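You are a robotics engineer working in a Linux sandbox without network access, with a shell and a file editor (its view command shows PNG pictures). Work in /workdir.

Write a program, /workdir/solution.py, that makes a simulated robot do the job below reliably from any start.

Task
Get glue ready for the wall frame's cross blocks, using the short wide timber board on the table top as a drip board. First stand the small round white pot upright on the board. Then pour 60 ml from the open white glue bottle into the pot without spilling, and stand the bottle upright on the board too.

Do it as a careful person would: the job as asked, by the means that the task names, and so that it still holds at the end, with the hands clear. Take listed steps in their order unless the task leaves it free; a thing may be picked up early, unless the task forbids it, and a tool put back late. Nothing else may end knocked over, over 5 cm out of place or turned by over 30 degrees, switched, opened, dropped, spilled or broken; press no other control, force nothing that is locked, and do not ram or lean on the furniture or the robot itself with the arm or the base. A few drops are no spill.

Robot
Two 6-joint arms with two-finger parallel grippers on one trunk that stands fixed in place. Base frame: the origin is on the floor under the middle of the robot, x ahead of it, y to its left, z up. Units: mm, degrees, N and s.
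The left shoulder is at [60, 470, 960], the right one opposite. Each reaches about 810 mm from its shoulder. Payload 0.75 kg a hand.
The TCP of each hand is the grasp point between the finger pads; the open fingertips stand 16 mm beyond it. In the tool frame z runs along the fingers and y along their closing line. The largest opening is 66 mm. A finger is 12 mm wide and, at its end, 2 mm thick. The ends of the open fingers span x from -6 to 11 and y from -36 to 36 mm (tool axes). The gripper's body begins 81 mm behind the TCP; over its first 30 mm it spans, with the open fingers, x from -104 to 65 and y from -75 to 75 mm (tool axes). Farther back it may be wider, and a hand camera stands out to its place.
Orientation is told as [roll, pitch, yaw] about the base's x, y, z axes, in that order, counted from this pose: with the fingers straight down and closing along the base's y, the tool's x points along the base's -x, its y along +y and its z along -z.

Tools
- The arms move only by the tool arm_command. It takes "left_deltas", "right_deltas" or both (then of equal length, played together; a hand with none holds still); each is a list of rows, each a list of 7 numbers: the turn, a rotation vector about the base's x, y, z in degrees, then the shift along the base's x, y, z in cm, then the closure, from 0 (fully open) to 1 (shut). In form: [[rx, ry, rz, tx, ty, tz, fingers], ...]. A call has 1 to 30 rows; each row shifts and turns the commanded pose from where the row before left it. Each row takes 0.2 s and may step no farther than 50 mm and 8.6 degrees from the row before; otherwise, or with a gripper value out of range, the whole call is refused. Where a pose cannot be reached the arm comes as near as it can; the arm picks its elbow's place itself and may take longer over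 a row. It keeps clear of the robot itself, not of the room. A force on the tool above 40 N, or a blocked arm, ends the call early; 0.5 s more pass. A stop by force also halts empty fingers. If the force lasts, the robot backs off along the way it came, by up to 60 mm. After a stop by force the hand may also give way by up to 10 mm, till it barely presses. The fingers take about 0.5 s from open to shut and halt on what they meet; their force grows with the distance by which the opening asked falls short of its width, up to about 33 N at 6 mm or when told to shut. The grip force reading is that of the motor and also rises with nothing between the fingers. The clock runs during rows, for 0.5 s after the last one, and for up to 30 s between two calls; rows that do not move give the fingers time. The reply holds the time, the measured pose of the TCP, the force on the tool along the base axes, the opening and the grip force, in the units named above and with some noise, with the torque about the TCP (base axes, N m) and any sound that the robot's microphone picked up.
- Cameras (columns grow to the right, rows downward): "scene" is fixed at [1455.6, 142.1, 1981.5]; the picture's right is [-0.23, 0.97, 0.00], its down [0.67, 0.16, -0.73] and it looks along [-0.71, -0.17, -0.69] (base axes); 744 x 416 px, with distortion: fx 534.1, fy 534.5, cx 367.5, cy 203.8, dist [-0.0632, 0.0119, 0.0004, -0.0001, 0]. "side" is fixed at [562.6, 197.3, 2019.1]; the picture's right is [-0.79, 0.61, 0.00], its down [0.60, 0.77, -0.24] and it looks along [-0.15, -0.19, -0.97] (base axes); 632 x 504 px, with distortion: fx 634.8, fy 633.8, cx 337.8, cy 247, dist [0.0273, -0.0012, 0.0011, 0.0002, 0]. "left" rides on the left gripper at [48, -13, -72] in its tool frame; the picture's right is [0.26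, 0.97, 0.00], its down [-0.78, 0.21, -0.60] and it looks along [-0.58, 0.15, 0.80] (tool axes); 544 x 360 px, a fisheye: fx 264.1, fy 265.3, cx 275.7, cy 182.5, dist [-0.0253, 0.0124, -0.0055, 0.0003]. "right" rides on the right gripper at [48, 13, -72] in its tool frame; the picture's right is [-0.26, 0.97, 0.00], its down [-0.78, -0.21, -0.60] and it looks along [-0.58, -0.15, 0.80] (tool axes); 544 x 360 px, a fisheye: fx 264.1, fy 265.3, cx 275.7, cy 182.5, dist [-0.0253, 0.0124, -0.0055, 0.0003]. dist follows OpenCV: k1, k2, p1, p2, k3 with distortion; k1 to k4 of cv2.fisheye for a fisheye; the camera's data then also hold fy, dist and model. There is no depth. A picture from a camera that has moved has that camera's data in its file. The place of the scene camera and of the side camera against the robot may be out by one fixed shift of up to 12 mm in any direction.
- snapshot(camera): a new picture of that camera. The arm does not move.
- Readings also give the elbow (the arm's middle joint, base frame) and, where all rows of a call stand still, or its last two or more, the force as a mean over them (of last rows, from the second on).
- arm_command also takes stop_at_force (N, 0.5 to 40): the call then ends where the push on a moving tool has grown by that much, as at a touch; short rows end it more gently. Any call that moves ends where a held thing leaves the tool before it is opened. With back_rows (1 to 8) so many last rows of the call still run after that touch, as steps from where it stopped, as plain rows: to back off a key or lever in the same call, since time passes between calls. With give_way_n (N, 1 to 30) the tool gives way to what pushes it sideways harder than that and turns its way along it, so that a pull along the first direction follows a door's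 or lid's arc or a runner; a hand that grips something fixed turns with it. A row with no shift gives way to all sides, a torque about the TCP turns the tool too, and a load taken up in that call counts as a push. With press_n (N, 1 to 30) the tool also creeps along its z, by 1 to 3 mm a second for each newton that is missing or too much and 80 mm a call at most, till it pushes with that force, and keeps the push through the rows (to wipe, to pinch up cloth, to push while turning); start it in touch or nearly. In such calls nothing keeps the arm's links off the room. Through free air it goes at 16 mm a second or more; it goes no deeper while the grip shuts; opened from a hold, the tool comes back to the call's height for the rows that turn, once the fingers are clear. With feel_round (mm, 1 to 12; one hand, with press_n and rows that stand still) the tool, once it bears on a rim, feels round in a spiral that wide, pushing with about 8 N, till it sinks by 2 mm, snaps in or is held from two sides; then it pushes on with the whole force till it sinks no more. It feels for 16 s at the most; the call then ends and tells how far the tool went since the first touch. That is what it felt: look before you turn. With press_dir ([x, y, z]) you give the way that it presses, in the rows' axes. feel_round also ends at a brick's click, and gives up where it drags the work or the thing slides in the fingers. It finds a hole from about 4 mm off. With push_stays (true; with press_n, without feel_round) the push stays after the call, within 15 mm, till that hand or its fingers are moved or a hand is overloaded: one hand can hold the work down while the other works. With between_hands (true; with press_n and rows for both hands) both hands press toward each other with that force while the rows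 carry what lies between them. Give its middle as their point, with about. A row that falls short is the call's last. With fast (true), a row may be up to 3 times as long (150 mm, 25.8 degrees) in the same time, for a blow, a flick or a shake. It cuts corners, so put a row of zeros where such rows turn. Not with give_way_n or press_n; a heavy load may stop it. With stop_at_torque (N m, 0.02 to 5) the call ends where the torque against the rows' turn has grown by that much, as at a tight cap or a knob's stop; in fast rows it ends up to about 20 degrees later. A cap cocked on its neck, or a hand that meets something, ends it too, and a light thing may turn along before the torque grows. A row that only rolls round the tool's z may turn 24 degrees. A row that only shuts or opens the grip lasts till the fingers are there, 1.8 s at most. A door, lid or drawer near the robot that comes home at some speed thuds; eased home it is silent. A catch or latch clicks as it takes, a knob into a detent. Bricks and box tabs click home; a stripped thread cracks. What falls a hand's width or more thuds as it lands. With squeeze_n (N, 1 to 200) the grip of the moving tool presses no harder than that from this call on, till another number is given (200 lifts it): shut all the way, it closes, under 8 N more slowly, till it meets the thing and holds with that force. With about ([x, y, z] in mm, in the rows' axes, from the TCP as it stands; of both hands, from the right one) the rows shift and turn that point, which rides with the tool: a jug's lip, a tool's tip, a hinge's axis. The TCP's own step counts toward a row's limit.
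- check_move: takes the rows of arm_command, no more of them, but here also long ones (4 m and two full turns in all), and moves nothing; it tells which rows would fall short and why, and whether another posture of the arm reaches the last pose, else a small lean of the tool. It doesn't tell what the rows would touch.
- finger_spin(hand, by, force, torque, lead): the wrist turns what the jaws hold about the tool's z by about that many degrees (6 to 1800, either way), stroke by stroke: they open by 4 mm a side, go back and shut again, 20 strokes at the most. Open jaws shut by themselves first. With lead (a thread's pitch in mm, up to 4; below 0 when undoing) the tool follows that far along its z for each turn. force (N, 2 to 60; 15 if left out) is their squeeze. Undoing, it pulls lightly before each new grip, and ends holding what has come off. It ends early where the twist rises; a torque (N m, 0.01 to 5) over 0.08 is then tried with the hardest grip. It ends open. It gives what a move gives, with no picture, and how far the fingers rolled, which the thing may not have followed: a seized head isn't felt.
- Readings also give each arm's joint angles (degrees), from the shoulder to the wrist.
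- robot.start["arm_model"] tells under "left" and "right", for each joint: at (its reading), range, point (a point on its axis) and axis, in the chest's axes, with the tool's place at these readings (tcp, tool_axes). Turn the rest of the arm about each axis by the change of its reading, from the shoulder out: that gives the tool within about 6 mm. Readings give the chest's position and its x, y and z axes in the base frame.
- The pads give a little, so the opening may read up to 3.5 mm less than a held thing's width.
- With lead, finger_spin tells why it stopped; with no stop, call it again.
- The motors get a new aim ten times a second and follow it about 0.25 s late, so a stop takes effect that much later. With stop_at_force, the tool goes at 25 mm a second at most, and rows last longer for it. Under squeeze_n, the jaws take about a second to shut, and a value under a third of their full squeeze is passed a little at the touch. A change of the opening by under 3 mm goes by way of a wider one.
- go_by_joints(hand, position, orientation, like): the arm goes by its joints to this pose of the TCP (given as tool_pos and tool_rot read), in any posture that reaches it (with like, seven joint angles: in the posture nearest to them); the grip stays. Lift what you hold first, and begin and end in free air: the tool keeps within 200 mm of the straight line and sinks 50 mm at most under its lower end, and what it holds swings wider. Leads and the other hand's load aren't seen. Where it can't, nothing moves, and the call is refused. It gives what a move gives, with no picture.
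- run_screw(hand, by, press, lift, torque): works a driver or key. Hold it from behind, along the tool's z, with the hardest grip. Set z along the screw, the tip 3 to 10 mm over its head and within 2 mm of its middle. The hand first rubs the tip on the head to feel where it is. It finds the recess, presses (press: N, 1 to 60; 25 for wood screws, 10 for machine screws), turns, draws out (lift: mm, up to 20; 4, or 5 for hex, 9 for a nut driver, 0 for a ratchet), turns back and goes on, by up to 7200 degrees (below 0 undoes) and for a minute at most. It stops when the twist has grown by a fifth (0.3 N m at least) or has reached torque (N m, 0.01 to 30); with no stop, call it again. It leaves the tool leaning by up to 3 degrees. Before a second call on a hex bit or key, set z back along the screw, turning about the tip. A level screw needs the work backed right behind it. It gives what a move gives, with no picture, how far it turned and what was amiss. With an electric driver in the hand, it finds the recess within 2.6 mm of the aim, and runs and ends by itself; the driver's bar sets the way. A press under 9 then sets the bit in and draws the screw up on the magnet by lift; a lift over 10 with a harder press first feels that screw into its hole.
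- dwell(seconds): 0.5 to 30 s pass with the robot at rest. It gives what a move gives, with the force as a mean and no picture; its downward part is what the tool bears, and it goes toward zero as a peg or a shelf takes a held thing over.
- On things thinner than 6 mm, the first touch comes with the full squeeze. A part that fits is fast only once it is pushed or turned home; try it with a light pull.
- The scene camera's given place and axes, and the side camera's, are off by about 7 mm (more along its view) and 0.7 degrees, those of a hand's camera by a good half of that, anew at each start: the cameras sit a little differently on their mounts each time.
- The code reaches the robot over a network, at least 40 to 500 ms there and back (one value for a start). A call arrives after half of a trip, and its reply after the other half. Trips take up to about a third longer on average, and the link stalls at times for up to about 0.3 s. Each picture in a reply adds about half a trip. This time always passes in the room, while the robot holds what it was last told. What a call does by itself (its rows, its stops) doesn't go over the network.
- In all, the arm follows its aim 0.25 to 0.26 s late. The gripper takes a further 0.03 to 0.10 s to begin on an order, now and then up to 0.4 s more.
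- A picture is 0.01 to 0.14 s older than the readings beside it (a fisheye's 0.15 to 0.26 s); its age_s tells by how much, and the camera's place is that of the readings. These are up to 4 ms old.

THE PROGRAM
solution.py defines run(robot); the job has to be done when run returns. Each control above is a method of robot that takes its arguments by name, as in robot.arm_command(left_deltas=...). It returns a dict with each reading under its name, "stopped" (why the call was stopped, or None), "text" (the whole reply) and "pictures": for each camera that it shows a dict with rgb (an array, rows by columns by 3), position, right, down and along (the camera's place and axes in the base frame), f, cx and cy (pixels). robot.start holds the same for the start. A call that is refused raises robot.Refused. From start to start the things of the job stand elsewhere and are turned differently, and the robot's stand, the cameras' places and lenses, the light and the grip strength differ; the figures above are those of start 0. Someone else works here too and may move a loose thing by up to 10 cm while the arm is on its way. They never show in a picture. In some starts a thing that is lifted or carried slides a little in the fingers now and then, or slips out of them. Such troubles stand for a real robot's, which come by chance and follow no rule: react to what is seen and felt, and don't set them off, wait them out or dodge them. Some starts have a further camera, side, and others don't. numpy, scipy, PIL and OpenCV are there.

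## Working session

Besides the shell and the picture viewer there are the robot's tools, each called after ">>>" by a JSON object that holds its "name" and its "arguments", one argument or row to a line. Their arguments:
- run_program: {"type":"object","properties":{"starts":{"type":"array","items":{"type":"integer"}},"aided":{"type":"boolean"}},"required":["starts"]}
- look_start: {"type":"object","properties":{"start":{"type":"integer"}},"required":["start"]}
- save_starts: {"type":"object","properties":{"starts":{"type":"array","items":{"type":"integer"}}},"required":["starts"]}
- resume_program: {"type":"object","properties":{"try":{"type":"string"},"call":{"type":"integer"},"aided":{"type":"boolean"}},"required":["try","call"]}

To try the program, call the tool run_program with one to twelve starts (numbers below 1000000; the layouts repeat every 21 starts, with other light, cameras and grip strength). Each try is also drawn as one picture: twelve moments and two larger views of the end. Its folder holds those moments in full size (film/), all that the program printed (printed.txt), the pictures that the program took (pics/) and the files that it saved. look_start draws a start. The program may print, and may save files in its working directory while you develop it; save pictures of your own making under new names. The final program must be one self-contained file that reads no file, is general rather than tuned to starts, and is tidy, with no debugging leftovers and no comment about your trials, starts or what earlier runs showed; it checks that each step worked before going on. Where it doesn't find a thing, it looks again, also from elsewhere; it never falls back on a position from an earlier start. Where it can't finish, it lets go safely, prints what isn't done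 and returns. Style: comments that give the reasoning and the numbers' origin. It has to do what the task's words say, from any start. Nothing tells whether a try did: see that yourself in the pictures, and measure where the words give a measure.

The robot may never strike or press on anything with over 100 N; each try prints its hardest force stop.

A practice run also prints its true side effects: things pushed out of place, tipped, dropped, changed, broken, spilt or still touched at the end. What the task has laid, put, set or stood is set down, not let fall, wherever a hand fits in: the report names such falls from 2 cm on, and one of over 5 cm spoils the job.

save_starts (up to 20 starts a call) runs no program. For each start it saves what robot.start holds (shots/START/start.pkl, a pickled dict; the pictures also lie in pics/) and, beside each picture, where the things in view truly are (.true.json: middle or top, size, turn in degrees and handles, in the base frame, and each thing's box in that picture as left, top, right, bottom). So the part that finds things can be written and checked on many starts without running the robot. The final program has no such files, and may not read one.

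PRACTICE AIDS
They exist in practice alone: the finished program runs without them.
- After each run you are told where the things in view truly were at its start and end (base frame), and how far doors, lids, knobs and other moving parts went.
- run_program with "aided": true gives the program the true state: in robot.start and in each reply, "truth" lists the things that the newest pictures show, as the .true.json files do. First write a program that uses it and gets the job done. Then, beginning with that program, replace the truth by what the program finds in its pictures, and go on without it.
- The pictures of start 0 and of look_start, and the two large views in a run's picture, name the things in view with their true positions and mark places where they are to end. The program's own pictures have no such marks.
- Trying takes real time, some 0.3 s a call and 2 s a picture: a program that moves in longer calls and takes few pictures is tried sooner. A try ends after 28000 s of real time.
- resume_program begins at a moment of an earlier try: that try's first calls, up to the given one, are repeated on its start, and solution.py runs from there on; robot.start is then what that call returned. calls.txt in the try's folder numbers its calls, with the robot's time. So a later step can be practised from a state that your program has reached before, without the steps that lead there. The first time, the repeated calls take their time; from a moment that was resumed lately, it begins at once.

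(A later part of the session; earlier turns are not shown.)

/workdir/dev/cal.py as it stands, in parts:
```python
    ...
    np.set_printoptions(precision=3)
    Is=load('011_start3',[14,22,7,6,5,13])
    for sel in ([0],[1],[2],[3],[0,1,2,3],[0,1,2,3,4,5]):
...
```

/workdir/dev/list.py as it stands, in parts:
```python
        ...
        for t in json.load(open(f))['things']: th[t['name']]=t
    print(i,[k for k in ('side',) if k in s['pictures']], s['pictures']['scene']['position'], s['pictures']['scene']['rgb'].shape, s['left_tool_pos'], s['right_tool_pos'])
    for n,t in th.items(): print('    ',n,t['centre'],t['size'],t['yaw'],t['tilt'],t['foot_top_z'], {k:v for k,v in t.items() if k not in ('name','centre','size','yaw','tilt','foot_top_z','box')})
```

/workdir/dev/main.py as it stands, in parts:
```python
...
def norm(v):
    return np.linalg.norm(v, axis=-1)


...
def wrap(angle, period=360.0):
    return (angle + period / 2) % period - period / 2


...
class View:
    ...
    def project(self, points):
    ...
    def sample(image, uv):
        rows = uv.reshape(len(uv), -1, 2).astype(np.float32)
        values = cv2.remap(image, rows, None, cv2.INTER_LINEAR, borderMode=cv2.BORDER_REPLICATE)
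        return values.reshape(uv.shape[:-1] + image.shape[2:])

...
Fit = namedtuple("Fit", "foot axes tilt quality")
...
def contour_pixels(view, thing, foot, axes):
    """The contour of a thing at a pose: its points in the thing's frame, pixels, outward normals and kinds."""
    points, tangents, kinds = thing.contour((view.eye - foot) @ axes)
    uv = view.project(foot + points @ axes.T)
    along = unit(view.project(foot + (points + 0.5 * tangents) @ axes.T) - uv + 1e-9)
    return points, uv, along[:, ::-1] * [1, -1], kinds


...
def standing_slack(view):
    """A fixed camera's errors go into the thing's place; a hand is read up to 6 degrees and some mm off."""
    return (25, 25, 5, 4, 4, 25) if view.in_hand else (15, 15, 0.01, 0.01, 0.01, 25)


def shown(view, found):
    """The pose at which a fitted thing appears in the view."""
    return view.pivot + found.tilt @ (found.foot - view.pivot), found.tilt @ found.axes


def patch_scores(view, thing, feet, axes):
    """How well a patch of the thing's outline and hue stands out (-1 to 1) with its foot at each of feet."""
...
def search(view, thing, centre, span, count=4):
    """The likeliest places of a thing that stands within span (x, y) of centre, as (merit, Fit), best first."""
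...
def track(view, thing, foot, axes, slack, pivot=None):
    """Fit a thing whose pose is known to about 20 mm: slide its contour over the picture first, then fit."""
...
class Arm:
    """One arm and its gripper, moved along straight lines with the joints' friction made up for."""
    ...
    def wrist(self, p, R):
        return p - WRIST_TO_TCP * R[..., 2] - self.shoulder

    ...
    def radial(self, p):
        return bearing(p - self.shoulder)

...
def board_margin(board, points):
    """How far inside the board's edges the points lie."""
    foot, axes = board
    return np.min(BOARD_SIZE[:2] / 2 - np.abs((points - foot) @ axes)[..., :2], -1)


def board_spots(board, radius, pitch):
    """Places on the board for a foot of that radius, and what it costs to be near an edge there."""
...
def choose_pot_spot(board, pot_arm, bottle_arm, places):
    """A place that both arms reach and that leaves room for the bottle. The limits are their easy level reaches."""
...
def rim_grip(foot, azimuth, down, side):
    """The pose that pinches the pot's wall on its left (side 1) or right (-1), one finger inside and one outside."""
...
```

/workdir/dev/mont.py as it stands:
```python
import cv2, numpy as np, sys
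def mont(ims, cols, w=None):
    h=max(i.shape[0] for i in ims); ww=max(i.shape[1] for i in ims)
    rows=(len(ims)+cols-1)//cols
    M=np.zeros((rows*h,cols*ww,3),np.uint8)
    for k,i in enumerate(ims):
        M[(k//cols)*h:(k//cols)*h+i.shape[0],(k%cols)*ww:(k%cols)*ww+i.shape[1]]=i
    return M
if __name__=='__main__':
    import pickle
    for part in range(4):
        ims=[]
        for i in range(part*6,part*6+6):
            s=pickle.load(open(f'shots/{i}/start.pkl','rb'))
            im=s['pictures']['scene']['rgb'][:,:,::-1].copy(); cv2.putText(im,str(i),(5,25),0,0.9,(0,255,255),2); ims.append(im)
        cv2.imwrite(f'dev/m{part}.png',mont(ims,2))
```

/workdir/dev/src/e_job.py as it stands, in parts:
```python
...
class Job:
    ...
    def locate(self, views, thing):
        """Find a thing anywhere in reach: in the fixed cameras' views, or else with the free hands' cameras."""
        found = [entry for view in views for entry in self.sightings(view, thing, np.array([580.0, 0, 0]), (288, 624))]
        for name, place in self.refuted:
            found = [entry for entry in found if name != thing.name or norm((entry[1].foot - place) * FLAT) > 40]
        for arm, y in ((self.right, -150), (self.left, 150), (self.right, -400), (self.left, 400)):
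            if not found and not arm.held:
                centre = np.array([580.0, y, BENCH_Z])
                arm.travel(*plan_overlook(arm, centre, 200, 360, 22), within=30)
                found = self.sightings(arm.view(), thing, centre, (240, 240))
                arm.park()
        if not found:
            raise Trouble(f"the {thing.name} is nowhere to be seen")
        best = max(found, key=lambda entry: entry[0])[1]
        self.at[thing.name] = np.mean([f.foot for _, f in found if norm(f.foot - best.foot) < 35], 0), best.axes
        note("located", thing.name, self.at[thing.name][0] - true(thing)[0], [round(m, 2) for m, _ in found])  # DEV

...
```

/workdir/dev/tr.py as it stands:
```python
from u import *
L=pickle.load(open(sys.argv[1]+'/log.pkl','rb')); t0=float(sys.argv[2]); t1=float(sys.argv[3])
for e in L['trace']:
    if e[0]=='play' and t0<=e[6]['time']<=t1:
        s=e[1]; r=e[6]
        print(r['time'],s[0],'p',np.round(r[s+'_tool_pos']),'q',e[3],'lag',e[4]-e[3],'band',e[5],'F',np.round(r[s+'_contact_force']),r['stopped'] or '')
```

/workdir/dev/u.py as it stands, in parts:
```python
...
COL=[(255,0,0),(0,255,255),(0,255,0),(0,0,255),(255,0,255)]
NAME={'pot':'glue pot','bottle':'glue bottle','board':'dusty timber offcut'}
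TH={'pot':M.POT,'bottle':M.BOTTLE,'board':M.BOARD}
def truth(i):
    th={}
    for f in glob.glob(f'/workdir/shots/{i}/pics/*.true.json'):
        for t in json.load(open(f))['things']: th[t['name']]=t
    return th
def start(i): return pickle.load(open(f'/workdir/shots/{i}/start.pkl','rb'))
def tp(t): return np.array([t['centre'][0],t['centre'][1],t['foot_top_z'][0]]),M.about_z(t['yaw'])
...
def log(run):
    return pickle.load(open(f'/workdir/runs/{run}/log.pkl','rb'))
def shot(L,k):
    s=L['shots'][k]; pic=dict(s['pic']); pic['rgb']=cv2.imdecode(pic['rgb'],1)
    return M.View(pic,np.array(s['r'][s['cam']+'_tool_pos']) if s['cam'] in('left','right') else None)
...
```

```bash
cd /workdir/runs; for i in 0 1 2; do echo == $i; cut -c1-150 018_start$i/notes.txt | grep -v -e "update pot.*q 0.[45]" | head -75; done
```

```text
== 0
[2] located board [ 6.1 -4.5 -0. ] [np.float64(0.45), np.float64(0.45), np.float64(0.3)]
[2] located pot [ 4.8 -4.2 -0. ] [np.float64(0.36), np.float64(0.46)]
[2] located bottle [ 7.7 -6.1 -0. ] [np.float64(0.27), np.float64(0.32)]
[17] inspect [np.float64(0.35), np.float64(0.31), np.float64(0.21)] board #6 q 0.44 err [-4.6 -2.6 -5.3] yaw -2.28 tilt [ 2.2 -2.4]
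[26] inspect [np.float64(0.37)] pot #7 q 0.44 err [0.3 0.7 6.6] yaw  tilt [4.8 1.7]
[26] plan pot 30 -1 36.37
[43] confirm pot #9 q 0.3 err [ 7.6 -5.3  3.5] yaw  tilt [5.  2.5]
[52] miss right [ 2.9 -1.6 10.2] [ 1.4 -0.4 -1.1]
[55] width 9.9
[60] set_down [-66.4 319.7 -15.4] lean 1.12 20 error [0. 0. 0.] margin 52.5
[71] miss right [-1.2  0.5 -4.1] [-0.5  0.2  0.3]
[71] update board #11 q 0.43 err [-5.3 -1.4 -6.7] yaw -2.14 tilt [ 1.9 -2.7]
[71] held pot #11 q 0.24 err [-8.4  3.1 22.7] yaw  tilt [-4.5 -7.3]
[71] set_down [  0.7 -20.9  10.4] lean 8.49 29 error [ -6.3  24.2 -11.1] margin 52.5
[77] update board #12 q 0.41 err [-3.8 -0.1 -6.3] yaw -2.29 tilt [ 1.6 -2.3]
[77] held pot #12 q 0.25 err [-9.4 18.7 10.9] yaw  tilt [-2.7 -1.8]
[77] set_down [  3.  -14.4  10.7] lean 3.55 26 error [ -7.8  40.2 -17.9] margin 52.5
[80] update board #13 q 0.42 err [-5.6 -1.2 -6.7] yaw -2.08 tilt [ 1.9 -2.8]
[80] held pot #13 q 0.2 err [-10.3  12.4   9.1] yaw  tilt [-4.4 -3.6]
[80] set_down [-1.6 -1.7  0.3] lean 0.32 31 error [ -7.8  40.2 -17.9] margin 52.5
[82] update board #14 q 0.43 err [-5.  -0.5 -6.3] yaw -2.17 tilt [ 1.8 -2.6]
[82] held pot #14 q 0.2 err [-10.5  14.    7.9] yaw  tilt [-2.8 -1.4]
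[82] set_down [-0.2  0.9 -0.5] lean 0.15 31 error [ -7.8  40.2 -17.9] margin 52.5
[84] update board #15 q 0.42 err [-4.  -0.  -5.9] yaw -2.27 tilt [ 1.7 -2.4]
[84] held pot #15 q 0.2 err [-8.8 15.2  9.5] yaw  tilt [-2.7 -2.6]
[91] touch at 9.66 [-0.   0.5  0.6  0.4  0.4 -1.1]
[96] update board #16 q 0.41 err [-5.  -0.1 -6.1] yaw -2.22 tilt [ 1.7 -2.6]
[96] STANDS pot spare 6.1 true margin 43.3
[101] inspect [np.float64(0.16)] bottle #17 q 0.22 err [ 10.8 -13.2   2.1] yaw 57.6 tilt [ 2.2 -1.7]
[101] plan bottle [  0.5 346.6  25. ]
[113] update bottle #18 q 0.2 err [11.9 -3.3  1.6] yaw 57.24 tilt [3.1 1.3]
[113] TROUBLE the bottle is not where it was
[134] located board [ 6.6 -4.3 -0. ] [np.float64(0.37), np.float64(0.37)]
[134] located pot [ 6.4 -4.4 -0. ] [np.float64(0.36), np.float64(0.6)]
[134] located bottle [ 7.7 -6.  -0. ] [np.float64(0.27), np.float64(0.32)]
[150] TROUBLE the board cannot be made out from close by
[193] located board [10.   7.4 -1.2] [np.float64(0.28)]
[193] located pot [ 5.8 -4.4 -1.2] [np.float64(0.37), np.float64(0.59)]
[193] located bottle [ 7.7 -6.  -0. ] [np.float64(0.26), np.float64(0.31)]
[206] TROUBLE the board cannot be made out from close by
[280] TROUBLE the board is nowhere to be seen
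[346] located board [-11.2  -6.5  -4.3] [np.float64(0.24)]
[346] located pot [ 4.5 -4.7 -4.3] [np.float64(0.37), np.float64(0.57)]
[346] located bottle [ 7.7 -6.  -0. ] [np.float64(0.27), np.float64(0.31)]
[357] TROUBLE the board cannot be made out from close by
[432] TROUBLE the board is nowhere to be seen
[498] TROUBLE the board is nowhere to be seen
== 1
[2] located board [ 4.4 -6.8  0. ] [np.float64(0.4), np.float64(0.44)]
[2] located pot [ 5.2 -7.8  0. ] [np.float64(0.34), np.float64(0.36)]
[2] located bottle [ 1. -6. -0.] [np.float64(0.16), np.float64(0.3)]
[16] inspect [np.float64(0.42), np.float64(0.24)] board #6 q 0.5 err [-6.8 -2.2 -9. ] yaw -1.83 tilt [ 2.3 -1.5]
[26] inspect [np.float64(0.37)] pot #7 q 0.46 err [-2.  27.  -8.4] yaw  tilt [-2.   1.4]
[26] plan pot 55 -1 17.01
[37] update pot #8 q 0.12 err [ 26.4 -46.1  -7. ] yaw  tilt [-3.5 -0.3]
[37] TROUBLE the pot is not where it was
[53] located board [ 4.4 -6.7  0. ] [np.float64(0.4), np.float64(0.44)]
[53] located pot [ 5.  -7.5  0. ] [np.float64(0.37), np.float64(0.41)]
[53] located bottle [ 0.9 -6.1 -0. ] [np.float64(0.15), np.float64(0.3)]
[66] inspect [np.float64(0.41), np.float64(0.27)] board #11 q 0.48 err [-3.7 -2.1 -7.3] yaw -2.01 tilt [ 2.3 -0.7]
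[74] inspect [np.float64(0.4)] pot #12 q 0.48 err [-4.3 24.9 -9.3] yaw  tilt [-1.8  1.4]
[74] plan pot 55 -1 24.36
[89] confirm pot #14 q 0.39 err [12.   1.9 -9. ] yaw  tilt [-2.4  2.6]
[93] width 5.7
[95] set_down [-122.   219.     8.4] lean 0.74 4 error [0. 0. 0.] margin 60.0
[99] update board #16 q 0.51 err [ -8.1  -1.8 -10.7] yaw -1.84 tilt [ 2.  -1.7]
[99] held pot #16 q 0.58 err [-8.1  1.1 -1.9] yaw  tilt [-0.8 -4.1]
[99] set_down [ 0.9  0.5 -4.7] lean 4.23 4 error [-8.3  0.9  1.1] margin 60.0
[106] touch at 1.02 [ 0.2  0.8  0.4  0.1  0.5 -1.1]
[111] update board #17 q 0.5 err [-10.1  -0.6 -12.8] yaw -1.7 tilt [ 1.6 -2.1]
[111] STANDS pot spare 22.87 true margin 58.02
[116] inspect [np.float64(0.25)] bottle #18 q 0.29 err [-13.3   4.5  -5.3] yaw 15.8 tilt [-0.1 -1.7]
[116] plan bottle [  3.2 266.8  20. ]
[130] update bottle #19 q 0.39 err [-6.1  7.8 -6.4] yaw 13.19 tilt [ 5.2 -1.7]
[133] update bottle #20 q 0.28 err [ -1.3   8.8 -12.4] yaw 12.39 tilt [1.8 0.2]
[138] width 44.3
[163] update pot #23 q 0.6 err [-10.8  18.2 -11.3] yaw  tilt [-0.5  0. ]
[163] held bottle #23 q 0.41 err [21.3 87.5 17.6] yaw 2.3 tilt [1.9 5.6]
[163] roll 62.0 tilt 55.88 54 mouth [ 6.1 18.3  0. ] error [  1.3  19.7 -20.9] ml 0.0
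[165] held bottle #24 q 0.42 err [16.1 89.4 17.5] yaw 1.14 tilt [ 0.8 -0.8]
[165] roll 62.0 tilt 57.13 54 mouth [ 0.5 -0.6  0. ] error [  2.8  19.  -20.9] ml 0.0
[166] held bottle #25 q 0.48 err [22.4 95.8 19.5] yaw 4.3 tilt [-0.8  5.3]
[166] roll 68.0 tilt 60.45 60 mouth [1.2 1.3 0. ] error [  2.2  22.1 -24.3] ml 0.0
[168] held bottle #26 q 0.44 err [20.  97.5 15.9] yaw 2.92 tilt [0.4 1.6]
[168] roll 74.0 tilt 65.26 65 mouth [1.5 1.  0. ] error [  1.3  22.5 -25.6] ml 0.0
[170] held bottle #27 q 0.42 err [ 24.2 101.1  15.5] yaw 3.13 tilt [-0.  -0.9]
[170] roll 80.0 tilt 70.86 70 mouth [0.6 1.1 0. ] error [  1.3  23.9 -27.6] ml 0.0
[172] held bottle #28 q 0.4 err [ 29.4 106.2  14.7] yaw 3.2 tilt [ 0.3 -1. ]
[172] roll 86.0 tilt 76.8 75 mouth [2.  4.6 0. ] error [  2.7  28.7 -31.7] ml 0.0
[174] held bottle #29 q 0.38 err [ 31.6 106.8  16.1] yaw 4.57 tilt [ 0.1 -0.1]
[174] roll 88.3 tilt 79.4 78 mouth [1.3 0.7 0. ] error [  2.7  28.3 -31.9] ml 0.0
[176] held bottle #30 q 0.39 err [ 33.4 106.1  17.1] yaw 4.32 tilt [0.5 0.2]
[176] roll 90.6 tilt 82.19 80 mouth [ 0.3 -1.1  0. ] error [  2.3  28.1 -32. ] ml 0.0
[177] held bottle #31 q 0.37 err [ 34.8 105.4  18.9] yaw 5.19 tilt [0.1 0. ]
[177] roll 92.9 tilt 83.45 81 mouth [-0.9 -0.9  0. ] error [  2.4  28.3 -32.1] ml 0.0
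[179] held bottle #32 q 0.36 err [ 34.4 104.   19.7] yaw 4.42 tilt [0.2 0. ]
[179] roll 95.2 tilt 85.34 83 mouth [-0.7 -2.2  0. ] error [  1.2  26.9 -30.8] ml 0.0
[181] held bottle #33 q 0.36 err [ 35.5 101.7  20.3] yaw 4.72 tilt [0.1 0.3]
[181] roll 97.5 tilt 87.18 85 mouth [-0.4 -2.1  0. ] error [  0.7  25.8 -31.1] ml 0.0
[182] held bottle #34 q 0.32 err [ 36.7 101.1  21.2] yaw 4.47 tilt [0.1 0.1]
[182] roll 99.8 tilt 90.03 88 mouth [ 0.1 -0.1  0. ] error [  0.1  25.9 -31.6] ml 9.07
[186] held bottle #35 q 0.37 err [ 33.5 105.8  18.6] yaw 5.38 tilt [0.1 0.8]
[186] ML 28.44 depth 100.4 mouth [8.4 0.4 0. ]
[188] pulse 101.7 89
[192] held bottle #36 q 0.36 err [ 34.3 106.   18.5] yaw 4.6 tilt [0.1 0.3]
[192] ML 48.81 depth 101.46 mouth [8.9 0.6 0. ]
[195] pulse 101.26 89
[200] held bottle #37 q 0.37 err [ 34.4 105.8  18.8] yaw 4.72 tilt [0.1 0.1]
[200] ML 53.24 depth 101.46 mouth [8.8 0.5 0. ]
[202] pulse 102.05 89
[206] held bottle #38 q 0.37 err [ 33.4 105.9  18.9] yaw 4.94 tilt [ 0.4 -0.1]
[206] ML 60.62 depth 102.02 mouth [8.8 0.5 0. ]
[218] update board #39 q 0.47 err [-12.4  13.3 -16. ] yaw 4.05 tilt [ 2.2 -0.5]
[218] set_down [  71.4 -139.8  -19.1] lean 5.63 4 error [  1.9  28.1 -31.5] margin 62.5
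[222] update board #40 q 0.49 err [-15.4  24.  -23.1] yaw 3.89 tilt [ 1.2 -0.5]
[222] held bottle #40 q 0.35 err [  4.7  57.1 -20.8] yaw 8.11 tilt [ 0.1 -9.7]
[222] set_down [-44.8  -3.1 -25.2] lean 9.75 8 error [ 22.1  50.2 -15.2] margin 55.0
[229] update board #41 q 0.46 err [-19.1  25.6 -24.6] yaw 3.48 tilt [ 1.  -1.2]
[229] held bottle #41 q 0.39 err [ -0.   52.4 -23.3] yaw 16.61 tilt [-0.9  4. ]
[229] set_down [18.1 10.6  7.3] lean 4.43 7 error [  8.6  38.9 -21. ] margin 55.0
[231] update board #42 q 0.49 err [-21.   25.8 -24.6] yaw 3.24 tilt [ 1.  -1.6]
[231] held bottle #42 q 0.38 err [ -3.   52.1 -21.9] yaw 19.98 tilt [1.  0.1]
[231] set_down [ 0.1 -3.3  0.2] lean 1.08 3 error [  6.2  40.7 -19.1] margin 55.0
== 2
[2] located board [2.4 3.8 0. ] [np.float64(0.24), np.float64(0.18), np.float64(0.39)]
[2] located pot [3.5 4.4 0. ] [np.float64(0.37), np.float64(0.44)]
[2] located bottle [ 2.2  4.7 -0. ] [np.float64(0.36), np.float64(0.34)]
[15] inspect [np.float64(0.35)] board #6 q 0.41 err [-4.8  1.3 -3.5] yaw -0.99 tilt [-1.2  0.6]
[24] inspect [np.float64(0.3)] pot #7 q 0.37 err [-19.5  19.4  -4.6] yaw  tilt [-8.1 -2.4]
[24] plan pot 45 -1 31.57
[34] update pot #8 q 0.11 err [ 33.6  17.7 -11.1] yaw  tilt [-3.  -0.3]
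[34] TROUBLE the pot is not where it was
[50] located board [ 4.2 -6.3  0. ] [np.float64(0.28), np.float64(0.14), np.float64(0.38)]
[50] located pot [1.2 3.7 0. ] [np.float64(0.46)]
[50] located bottle [ 2.  4. -0.] [np.float64(0.37), np.float64(0.34)]
[63] inspect [np.float64(0.35)] board #11 q 0.41 err [-1.7  1.8 -2.9] yaw -1.05 tilt [-1.1  1.4]
[71] inspect [np.float64(0.18)] pot #12 q 0.21 err [-18.7 -13.1  -0.9] yaw  tilt [ 0.9 -0.4]
[71] plan pot 45 -1 38.52
[83] confirm pot #14 q 0.3 err [-15.1  10.1  -2.4] yaw  tilt [-6.4 -4.7]
[87] width 5.7
[89] set_down [ 49.4 173.2   3.6] lean 0.21 16 error [0. 0. 0.] margin 70.0
[93] update board #16 q 0.4 err [-8.1  3.5 -6.1] yaw -0.87 tilt [-1.7 -0.6]
[93] held pot #16 q 0.17 err [-8.1  3.4 12.7] yaw  tilt [-0.8 -3.5]
[93] set_down [-7.2 -0.2 -4.5] lean 0.37 25 error [0. 0. 0.] margin 70.0
[95] update board #17 q 0.41 err [-9.6  4.  -7.9] yaw -0.81 tilt [-1.9 -0.9]
[95] held pot #17 q 0.15 err [-11.9   1.2  15.1] yaw  tilt [ 1.3 -2.8]
[95] set_down [-3.5  0.2 -3.2] lean 0.52 31 error [0. 0. 0.] margin 70.0
[98] update board #18 q 0.42 err [-11.    4.2  -8.7] yaw -0.83 tilt [-2.1 -1.2]
[98] held pot #18 q 0.16 err [-14.8  15.1   3.4] yaw  tilt [-3.1 -0. ]
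[98] set_down [-0.4 -1.7 -1.7] lean 0.51 30 error [0. 0. 0.] margin 70.0
[99] update board #19 q 0.42 err [-10.9   4.2  -8.7] yaw -0.83 tilt [-2.1 -1.2]
[99] held pot #19 q 0.16 err [-15.   16.3   4.1] yaw  tilt [-2.9 -0.7]
[99] set_down [-0.5 -0.7 -2.2] lean 0.36 30 error [0. 0. 0.] margin 70.0
[100] update board #20 q 0.42 err [-9.7  4.2 -8.8] yaw -0.84 tilt [-2.1 -0.9]
[100] held pot #20 q 0.16 err [-13.5  15.7   4. ] yaw  tilt [-2.9  0.3]
[107] touch at 8.06 [ 0.5  1.6  1.3 -0.1  0.  -0.5]
[112] update board #21 q 0.41 err [-11.3   3.9  -8.3] yaw -0.83 tilt [-2.  -1.3]
[112] STANDS pot spare 22.34 true margin 60.82
[117] inspect [np.float64(0.17)] bottle #22 q 0.21 err [-7.9  8.  -2.3] yaw 63.72 tilt [-4.3 -4. ]
[117] plan bottle [  0.3 351.7  20. ]
[128] update bottle #23 q 0.24 err [-8.3 18.6 -6.5] yaw 60.67 tilt [1.1 3.5]
[131] update bottle #24 q 0.24 err [-7.9 17.5 -8.9] yaw 59.43 tilt [1.2 2.6]
[136] width 51.8
[159] held bottle #27 q 0.2 err [-2.8 97.5 21.3] yaw 40.37 tilt [-1.6  0.3]
[159] roll 62.0 tilt 56.67 55 mouth [ 0.  -1.2  0. ] error [0. 0. 0.] ml 0.0
[160] held bottle #28 q 0.21 err [-1.3 99.8 19.6] yaw 39.55 tilt [-2. -1.]
[160] roll 62.0 tilt 57.17 55 mouth [ 0.3 -1.6  0. ] error [0. 0. 0.] ml 0.0
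[162] held bottle #29 q 0.22 err [-2.4 99.2 20.4] yaw 38.96 tilt [-1.9 -0.2]
[162] roll 62.0 tilt 57.2 55 mouth [ 1.5 -0.1  0. ] error [0. 0. 0.] ml 0.0
[163] held bottle #30 q 0.21 err [-2.4 94.  21.7] yaw 41.9 tilt [-2.7  0.7]
[163] roll 62.0 tilt 57.01 55 mouth [0.3 0.1 0. ] error [0. 0. 0.] ml 0.0
[168] TROUBLE the bottle's mouth cannot be seen over the pot
[212] TROUBLE the board is nowhere to be seen
[245] TROUBLE the board is nowhere to be seen
[278] TROUBLE the board is nowhere to be seen
[311] TROUBLE the board is nowhere to be seen
[344] TROUBLE the board is nowhere to be seen
[353] touch at 1.0 [ 0.1  0.8  0.3  1.2  0.9 -1.1]
```

```bash
cd /workdir/dev; cat >> u.py <<'E'
def drawn(L,k,size=400,full=False,dots=True):
    v=shot(L,k); im=v.lens['rgb'][:,:,::-1].copy(); UV=[]
    for e in L['trace']:
        if e[0]=='fit' and e[1]==k:
            v.pivot,v.eye,v.axes=e[4:7]; F=M.Fit(*e[7]); pv=e[8] if len(e)>8 and e[8] is not None else v.pivot
            _,uv,n,kinds=M.contour_pixels(v,TH[e[3]],pv+F.tilt@(F.foot-pv),F.tilt@F.axes); UV.append((uv,kinds))
    if full or not UV: A=np.array([[size/im.shape[0],0,0],[0,size/im.shape[0],0.]]); W=int(size*im.shape[1]/im.shape[0])
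    else:
        uv=np.clip(UV[-1][0],0,v.size); lo=uv.min(0)-25; hi=uv.max(0)+25; c=(lo+hi)/2; s=size/(hi-lo).max(); A=np.array([[s,0,size/2-s*c[0]],[0,s,size/2-s*c[1]]]); W=size
    im=cv2.warpAffine(im,A,(W,size),flags=cv2.INTER_CUBIC)
    for uv,kinds in UV if dots else []:
        for a,kd in zip(uv,kinds):
            a=np.clip(A@[*a,1],-999,2999); cv2.circle(im,(int(a[0]*16),int(a[1]*16)),14,COL[kd],-1,cv2.LINE_AA,4)
    cv2.putText(im,str(k),(3,14),0,0.5,(0,255,255),1,cv2.LINE_AA)
    return im
E
cat > sh.py <<'E'
from u import *
# sh.py cols size[f] run:k,k,k ...
cols=int(sys.argv[1]); full=sys.argv[2].endswith('f'); size=int(sys.argv[2].rstrip('f')); ims=[]
for a in sys.argv[3:]:
    run,ks=a.split(':'); L=log(run)
    ims+=[drawn(L,int(k),size,full) for k in ks.split(',')]
cv2.imwrite('/workdir/dev/v.png',mont(ims,cols))
E
sed -i 's/\[round(m, 2) for m, _ in found\]/[round(float(m), 2) for m, _ in found]/' src/e_job.py
python3 sh.py 4 280f 018_start0:8,9,10,11 018_start2:13,14,15,16 018_start1:13,14,15,16; python3 tr.py ../runs/018_start0 43 61 | cut -c1-220
```

```text
43.3 r p [ 605. -258.  974.] q [ 14.2  31.8  86.5  75.9  21.6 -82.8] lag [-0.1 -2.1 -0.9 -0.1  0.1  0.3] band [-0.3 -1.  -0.4 -0.1  1.  -0.3] F [ 3.  2. -3.] 
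46.6 r p [ 608. -258.  950.] q [  14.2   34.4   88.7   93.8   20.6 -100.7] lag [ 0.2  1.1  0.5 -0.3 -0.  -0.9] band [ 1.   1.   1.  -0.4  0.5 -1. ] F [ 3. -1. 13.] 
48.0 r p [ 608. -259.  950.] q [  14.1   34.4   89.    94.8   21.  -101.6] lag [ 0.4  2.2  0.9 -2.   0.3 -0.8] band [ 1.   1.   1.  -1.   1.  -0.9] F [ 8. -0. 21.] 
49.5 r p [ 606. -260.  949.] q [  13.7   34.4   89.    93.8   21.8 -101.2] lag [ 0.9  3.4  1.2 -2.5 -0.4 -1. ] band [ 1.   1.   1.  -1.  -0.9 -1. ] F [ 1. -3. 30.] 
51.0 r p [ 600. -256.  924.] q [  14.4   36.2   89.7   92.4   21.3 -101.1] lag [ 0.8  2.6  0.8 -1.6 -0.6 -1.5] band [ 0.2  0.3  0.2  1.  -1.  -1. ] F [-1. -4. 22.] 
52.5 r p [ 600. -256.  924.] q [  14.5   36.3   89.6   92.2   21.  -102.1] lag [ 0.4  0.5 -0.  -0.5 -0.5 -0.9] band [-1.  -1.  -1.   1.  -0.6  0.5] F [-5. -4. 10.] 
55.0 r p [ 602. -252.  935.] q [  14.9   35.5   89.1   92.3   21.1 -101.7] lag [ 0.   1.2  0.4 -0.6 -0.6 -1.3] band [-1.  -0.3 -0.1  0.7 -0.9 -0.6] F [-4.  1. 13.] 
58.2 r p [ 598. -251.  961.] q [ 15.1  32.6  85.7  66.3  23.  -75.9] lag [ 0.1 -2.7 -1.2 -1.1  0.2  1.4] band [-0.5 -1.  -1.  -0.8  1.   1. ] F [ 1. -1. -3.] 
60.0 r p [ 602. -251. 1002.] q [ 14.9  29.4  84.4  65.9  23.2 -73.1] lag [ 0.  -2.6 -1.1 -0.3  0.1  0.8] band [-1.  -1.  -0.8  1.   0.7 -0.8] F [ 1.  1. -9.] 
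```

View /workdir/dev/v.png

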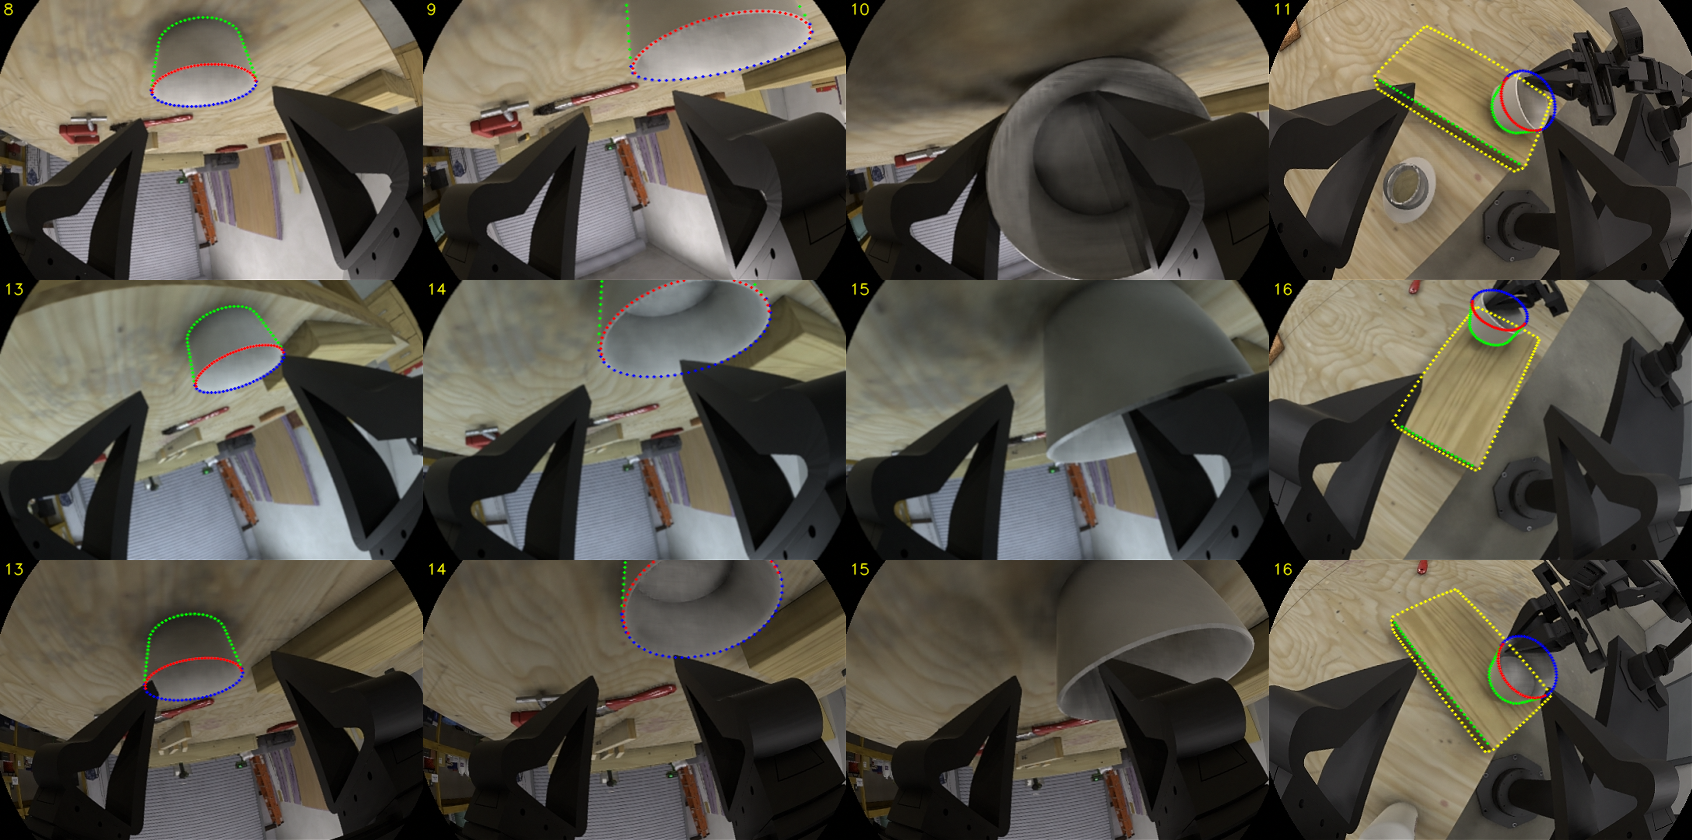

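```bash
cd /workdir/dev; cat > t.py <<'E'
from u import *
L=log('011_start3'); k=14
v=shot(L,k); r=L['shots'][k]['r']; p=np.array(r['right_tool_pos']); R=M.Rotation.from_euler('xyz',r['right_tool_rot'],degrees=True).as_matrix()@M.FINGERS_DOWN
print((v.eye-p)@R, r['right_gripper_width'])
ims=[]
def plane(fn,A,B,la):
    a,b=np.meshgrid(np.arange(*A,.2),np.arange(*B,.2)); uv=v.project(p+fn(a,b)@R.T)
    im=v.sample(v.lens['rgb'][:,:,::-1].copy(),uv); im=(255*(im/255.)**.5).astype(np.uint8)
    for t in range(-100,100,10):
        x=int((t-A[0])*5); y=int((t-B[0])*5); cv2.line(im,(x,0),(x,999),(0,0,255) if t==0 else (90,160,90),1); cv2.line(im,(0,y),(999,y),(0,0,255) if t==0 else (90,160,90),1)
    cv2.putText(im,la,(3,14),0,.5,(0,255,255),1); ims.append(im)
plane(lambda z,x:np.stack([x,0*x-33,z],-1),(-80,30),(-40,40),'y=-33: z across, x down')
plane(lambda z,x:np.stack([x,0*x+33,z],-1),(-80,30),(-40,40),'y=+33')
plane(lambda z,y:np.stack([6+(16-z)*.2,y,z],-1),(-80,30),(-80,0),'bottom: z across, y down')
plane(lambda z,y:np.stack([6+(16-z)*.2,y,z],-1),(-80,30),(0,80),'bottom')
cv2.imwrite('v.png',mont(ims,2))
E
python3 t.py; cat > t2.py <<'E'
from u import *
class Rb: pass
for i in range(21):
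    rb=Rb(); rb.start=start(i); R_,L_=M.Arm(rb,'right'),M.Arm(rb,'left'); th=truth(i); b=tp(th[NAME['board']]); po=tp(th['glue pot'])[0]; bo=tp(th['glue bottle'])[0]
    spot=M.choose_pot_spot(b,R_,L_,[]); spots,_=M.board_spots(b,36.2,5); ok=M.board_margin(b,spots)>=50; near=spots[ok][M.norm((spots[ok]-R_.shoulder)*M.FLAT).argmin()]
    def mp(s,lim):
        for d in range(85,20,-1):
            for side in (-1,1):
                p,R=M.rim_grip(s+[0,0,20],R_.radial(s)+np.arange(-40.,41,5),d,side)
                if M.norm(R_.wrist(p,R)).min()<lim: return d
    rr=lambda s,a:int(M.norm((s-a.shoulder)*M.FLAT))
    print(i,'pot',po[:2],rr(po,R_),'board',b[0][:2],int(M.wrap(th[NAME['board']]['yaw'],180)),'bottle',bo[:2],'spot',spot[:2],rr(spot,R_),rr(spot,L_),'pitch',mp(spot,570),mp(spot,590),'nearest',rr(near,R_),rr(near,L_),mp(near,590))
E
python3 t2.py
```

```text
[ 49.7  12.3 -71.7] 66.0
0 pot [ 571. -217.] 570 board [592. 133.] 16 bottle [527. 301.] spot [516.8  95.8] 727 590 pitch 29 38 nearest 726 596 38
1 pot [ 628. -324.] 586 board [568. -49.] -20 bottle [527. 220.] spot [495.  -30.4] 618 662 pitch 65 72 nearest 602 660 77
2 pot [ 588. -177.] 603 board [527.  65.] -82 bottle [593. 402.] spot [534.3  13. ] 676 658 pitch 48 55 nearest 647 664 63
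3 pot [ 535. -322.] 497 board [556. -82.] 1 bottle [591. 192.] spot [481.1 -90.8] 566 701 pitch 82 85 nearest 554 708 85
4 pot [ 595. -335.] 551 board [595. 101.] 17 bottle [615. 271.] spot [525.5  71.9] 714 612 pitch 35 42 nearest 699 617 48
5 pot [ 693. -114.] 726 board [540.  72.] -90 bottle [571. 257.] spot [540.  12.] 680 663 pitch 47 54 nearest 651 670 62
6 pot [ 536. -396.] 481 board [ 463. -222.] 3 bottle [523.  10.] spot [ 379.8 -211.3] 411 752 pitch 85 85 nearest 389 784 85
7 pot [ 510. -261.] 496 board [568. -67.] 25 bottle [584. 279.] spot [496.9 -91.9] 577 711 pitch 78 85 nearest 561 736 85
8 pot [ 624. -229.] 613 board [540. -19.] -90 bottle [579. 229.] spot [540. -64.] 628 718 pitch 62 69 nearest 591 738 81
9 pot [ 670. -285.] 637 board [670. -62.] 21 bottle [617. 288.] spot [587.6 -77.6] 657 760 pitch 54 60 nearest 647 787 63
10 pot [ 599. -259.] 578 board [645.  58.] 11 bottle [590. 232.] spot [572.8  36.3] 720 671 pitch 32 40 nearest 710 667 44
11 pot [ 639. -244.] 621 board [537.  76.] 89 bottle [521. 363.] spot [536.  16.] 680 657 pitch 47 54 nearest 655 660 61
12 pot [ 580. -164.] 603 board [509. 163.] 84 bottle [673. 341.] spot [493.7  89.2] 707 577 pitch 37 45 nearest 697 581 48
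13 pot [ 503. -254.] 492 board [584. -85.] 11 bottle [662. 256.] spot [508.9 -91.9] 586 719 pitch 75 82 nearest 569 730 85
14 pot [ 519. -400.] 464 board [620. -62.] -87 bottle [621. 264.] spot [605.  -62.8] 680 762 pitch 47 54 nearest 634 819 67
15 pot [ 523. -407.] 467 board [ 595. -114.] -25 bottle [521. 188.] spot [513.9 -92.7] 590 722 pitch 74 81 nearest 584 722 83
16 pot [ 502. -164.] 537 board [552.  77.] 88 bottle [532. 445.] spot [549.6   9.5] 685 672 pitch 45 52 nearest 659 669 60
17 pot [ 651. -305.] 613 board [561. -66.] -5 bottle [589. 314.] spot [485.6 -66.9] 586 685 pitch 75 83 nearest 573 690 85
18 pot [ 519. -379.] 467 board [ 519. -163.] -89 bottle [593. 222.] spot [532.6 -80.3] 612 725 pitch 67 74 nearest 495 838 85
19 pot [ 618. -230.] 607 board [590. 118.] -90 bottle [648. 389.] spot [575.   35.5] 721 673 pitch 32 40 nearest 719 675 40
20 pot [ 586. -166.] 607 board [624.  96.] 18 bottle [616. 274.] spot [555.   65.7] 729 639 pitch 28 37 nearest 718 647 41
```

View /workdir/dev/v.png

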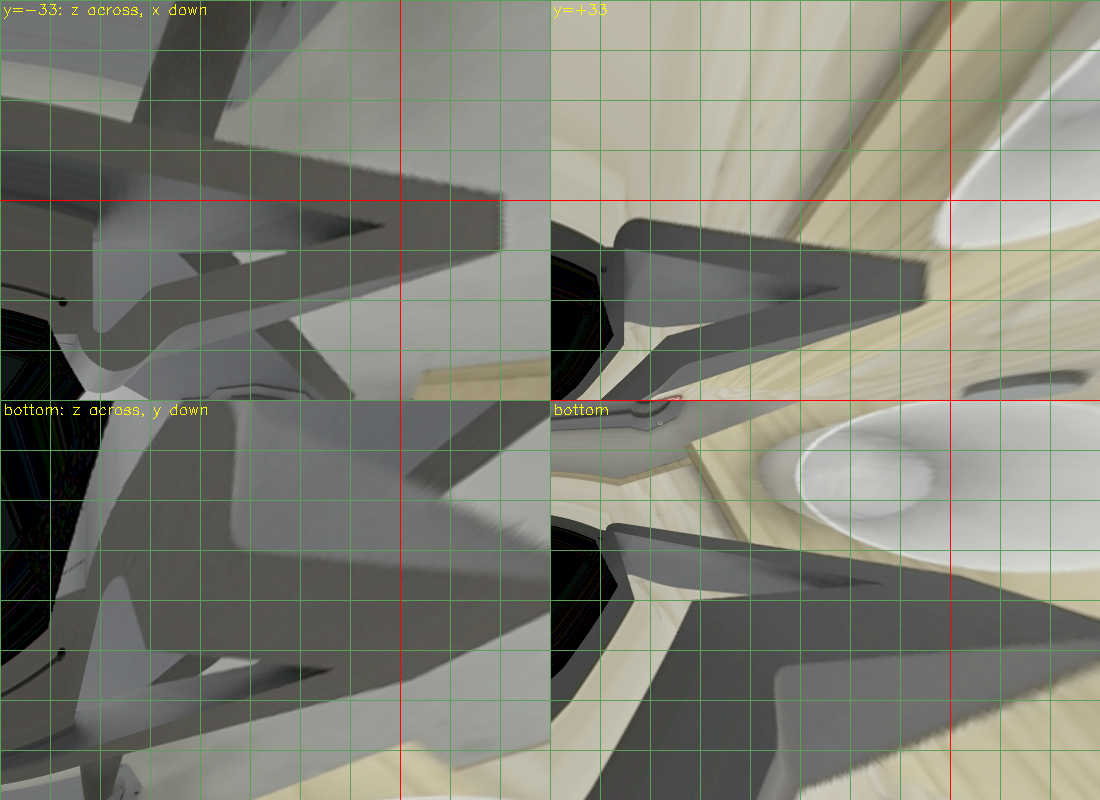

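```bash
cd /workdir/dev; grep -n -A3 "134\] located bottle" ../runs/018_start0/notes.txt | head -3; tail -32 ../runs/018_start1/notes.txt | cut -c1-130 | head -18; python3 -c "
from u import *
for r in ('018_start0','018_start1','018_start2'):
    L=log(r); print(r,[(k,s['cam'][:2]) for k,s in enumerate(L['shots']) if k>{'0':16,'1':42,'2':29}[r[-1]]][:12])"; python3 sh.py 3 330f 018_start0:17,21 018_start2:22,31,32 018_start1:40,42,43,47
```

```text
37:[134] located bottle [ 7.7 -6.  -0. ] [np.float64(0.27), np.float64(0.32)]
38-[150] TROUBLE the board cannot be made out from close by
39-[193] located board [10.   7.4 -1.2] [np.float64(0.28)]
[222] update board #40 q 0.49 err [-15.4  24.  -23.1] yaw 3.89 tilt [ 1.2 -0.5]
[222] held bottle #40 q 0.35 err [  4.7  57.1 -20.8] yaw 8.11 tilt [ 0.1 -9.7]
[222] set_down [-44.8  -3.1 -25.2] lean 9.75 8 error [ 22.1  50.2 -15.2] margin 55.0
[229] update board #41 q 0.46 err [-19.1  25.6 -24.6] yaw 3.48 tilt [ 1.  -1.2]
[229] held bottle #41 q 0.39 err [ -0.   52.4 -23.3] yaw 16.61 tilt [-0.9  4. ]
[229] set_down [18.1 10.6  7.3] lean 4.43 7 error [  8.6  38.9 -21. ] margin 55.0
[231] update board #42 q 0.49 err [-21.   25.8 -24.6] yaw 3.24 tilt [ 1.  -1.6]
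[231] held bottle #42 q 0.38 err [ -3.   52.1 -21.9] yaw 19.98 tilt [1.  0.1]
[231] set_down [ 0.1 -3.3  0.2] lean 1.08 3 error [  6.2  40.7 -19.1] margin 55.0
[236] touch at 1.48 [-0.   2.6 -1.5  2.  -1.  -2.2]
[241] update board #43 q 0.48 err [-22.4  26.5 -24.7] yaw 3.11 tilt [ 0.9 -1.8]
[241] TROUBLE the bottle stands over the board's edge
[257] located board [ 4.5 -6.8  0. ] [np.float64(0.28), np.float64(0.23)]
[257] located pot [ -0.2 -13.5   0. ] [np.float64(0.5)]
[257] located bottle [ 2.6 -6.5 -0. ] [np.float64(0.28), np.float64(0.43)]
[273] TROUBLE the board cannot be made out from close by
[314] located board [-10.6  -4.8  -8.3] [np.float64(0.31)]
[314] located pot [ -0.1 -15.5  -8.3] [np.float64(0.48)]
018_start0 [(17, 'le'), (18, 'le'), (19, 'sc'), (20, 'si'), (21, 'ri'), (22, 'sc'), (23, 'si'), (24, 'ri'), (25, 'le'), (26, 'ri'), (27, 'sc'), (28, 'si')]
018_start1 [(43, 'ri'), (44, 'sc'), (45, 'si'), (46, 'ri'), (47, 'sc'), (48, 'si'), (49, 'ri'), (50, 'le'), (51, 'ri'), (52, 'sc'), (53, 'si'), (54, 'ri')]
018_start2 [(30, 'ri'), (31, 'sc'), (32, 'si'), (33, 'ri'), (34, 'ri'), (35, 'sc'), (36, 'si'), (37, 'ri'), (38, 'ri'), (39, 'sc'), (40, 'si'), (41, 'ri')]
```

View /workdir/dev/v.png

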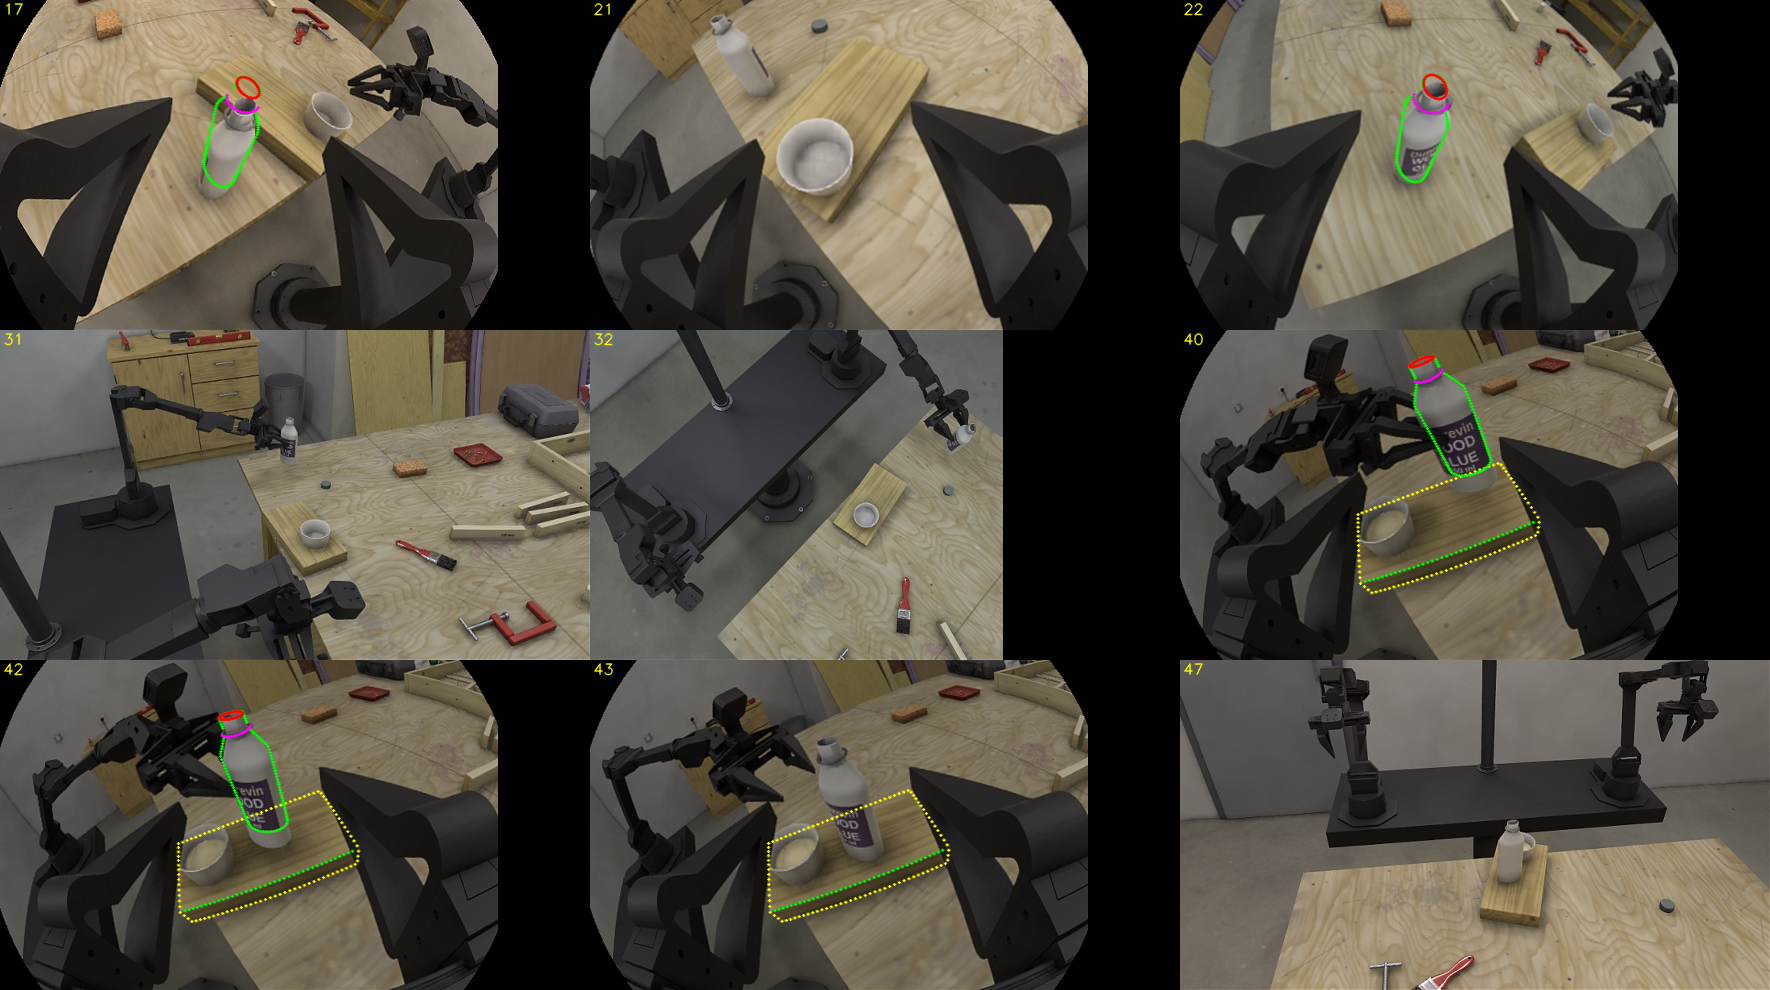

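```bash
cd /workdir/dev; cat > t.py <<'E'
from u import *
ims=[]
for run,k in (('018_start0',21),('018_start2',31),('018_start2',32),('018_start1',46)):
    L=log(run); v=shot(L,k); p,R=tp(L['shots'][0]['truth'].get(NAME['board']) or L['shots'][k]['truth'][NAME['board']])
    res=M.search(v,M.BOARD,p if v.in_hand else np.array([580.,0,900]),(144,144) if v.in_hand else (288,624))
    print(run,k,[(round(float(m),2),round(float(f.quality),2),int(M.norm(f.foot-p))) for m,f in res])
    f=M.track(v,M.BOARD,p,R,M.standing_slack(v)); pp,RR=M.shown(v,f); print('  track q',f.quality,'patch',M.patch_scores(v,M.BOARD,pp[None],RR),f.foot-p)
for run,k in (('018_start1',40),('018_start2',22),('018_start0',17),('011_start3',41)):
    L=log(run); v=shot(L,k); P=v.smooth[...,2]-v.smooth[...,1]
    print(np.percentile(P[v.free>0],[5,25,50,75,95,99]).round(2).tolist())
    ims.append(np.repeat(np.clip(P*300+100,0,255).astype(np.uint8)[...,None],3,2)[:,100:450]); ims.append((v.gain[...,None]*v.lens['rgb'][:,:,::-1]).astype(np.uint8)[:,100:450])
cv2.imwrite('v.png',mont(ims,4))
E
python3 t.py
```

```text
018_start0 21 [(0.08, 0.22, 90), (0.06, 0.2, 58), (0.03, 0.09, 71), (0.02, 0.07, 46)]
  track q 0.4355591331445244 patch [0.3] [ 2.8 -8.2 -4.5]
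018_start2 31 [(0.12, 0.21, 46), (0.07, 0.19, 85), (0.06, 0.18, 17), (0.04, 0.12, 170)]
  track q 0.4132680190406224 patch [0.2] [ 3.6  3.4 -0. ]
018_start2 32 [(0.08, 0.21, 524), (0.07, 0.15, 138), (0.05, 0.13, 93), (0.05, 0.12, 101)]
  track q 0.4385592629343541 patch [0.3] [1.1 4.  0. ]
018_start1 46 [(0.09, 0.28, 87), (0.04, 0.12, 139), (0.03, 0.14, 20), (0.03, 0.12, 102)]
  track q 0.3366054090671042 patch [0.2] [-17.7 -11.6  -1.7]
[-0.34, -0.18, -0.12, -0.01, 0.03, 0.2]
[-0.28, -0.16, -0.14, -0.07, 0.01, 0.04]
[-0.31, -0.18, -0.15, -0.09, -0.02, 0.01]
[-0.36, -0.2, -0.15, -0.03, 0.01, 0.15]
```

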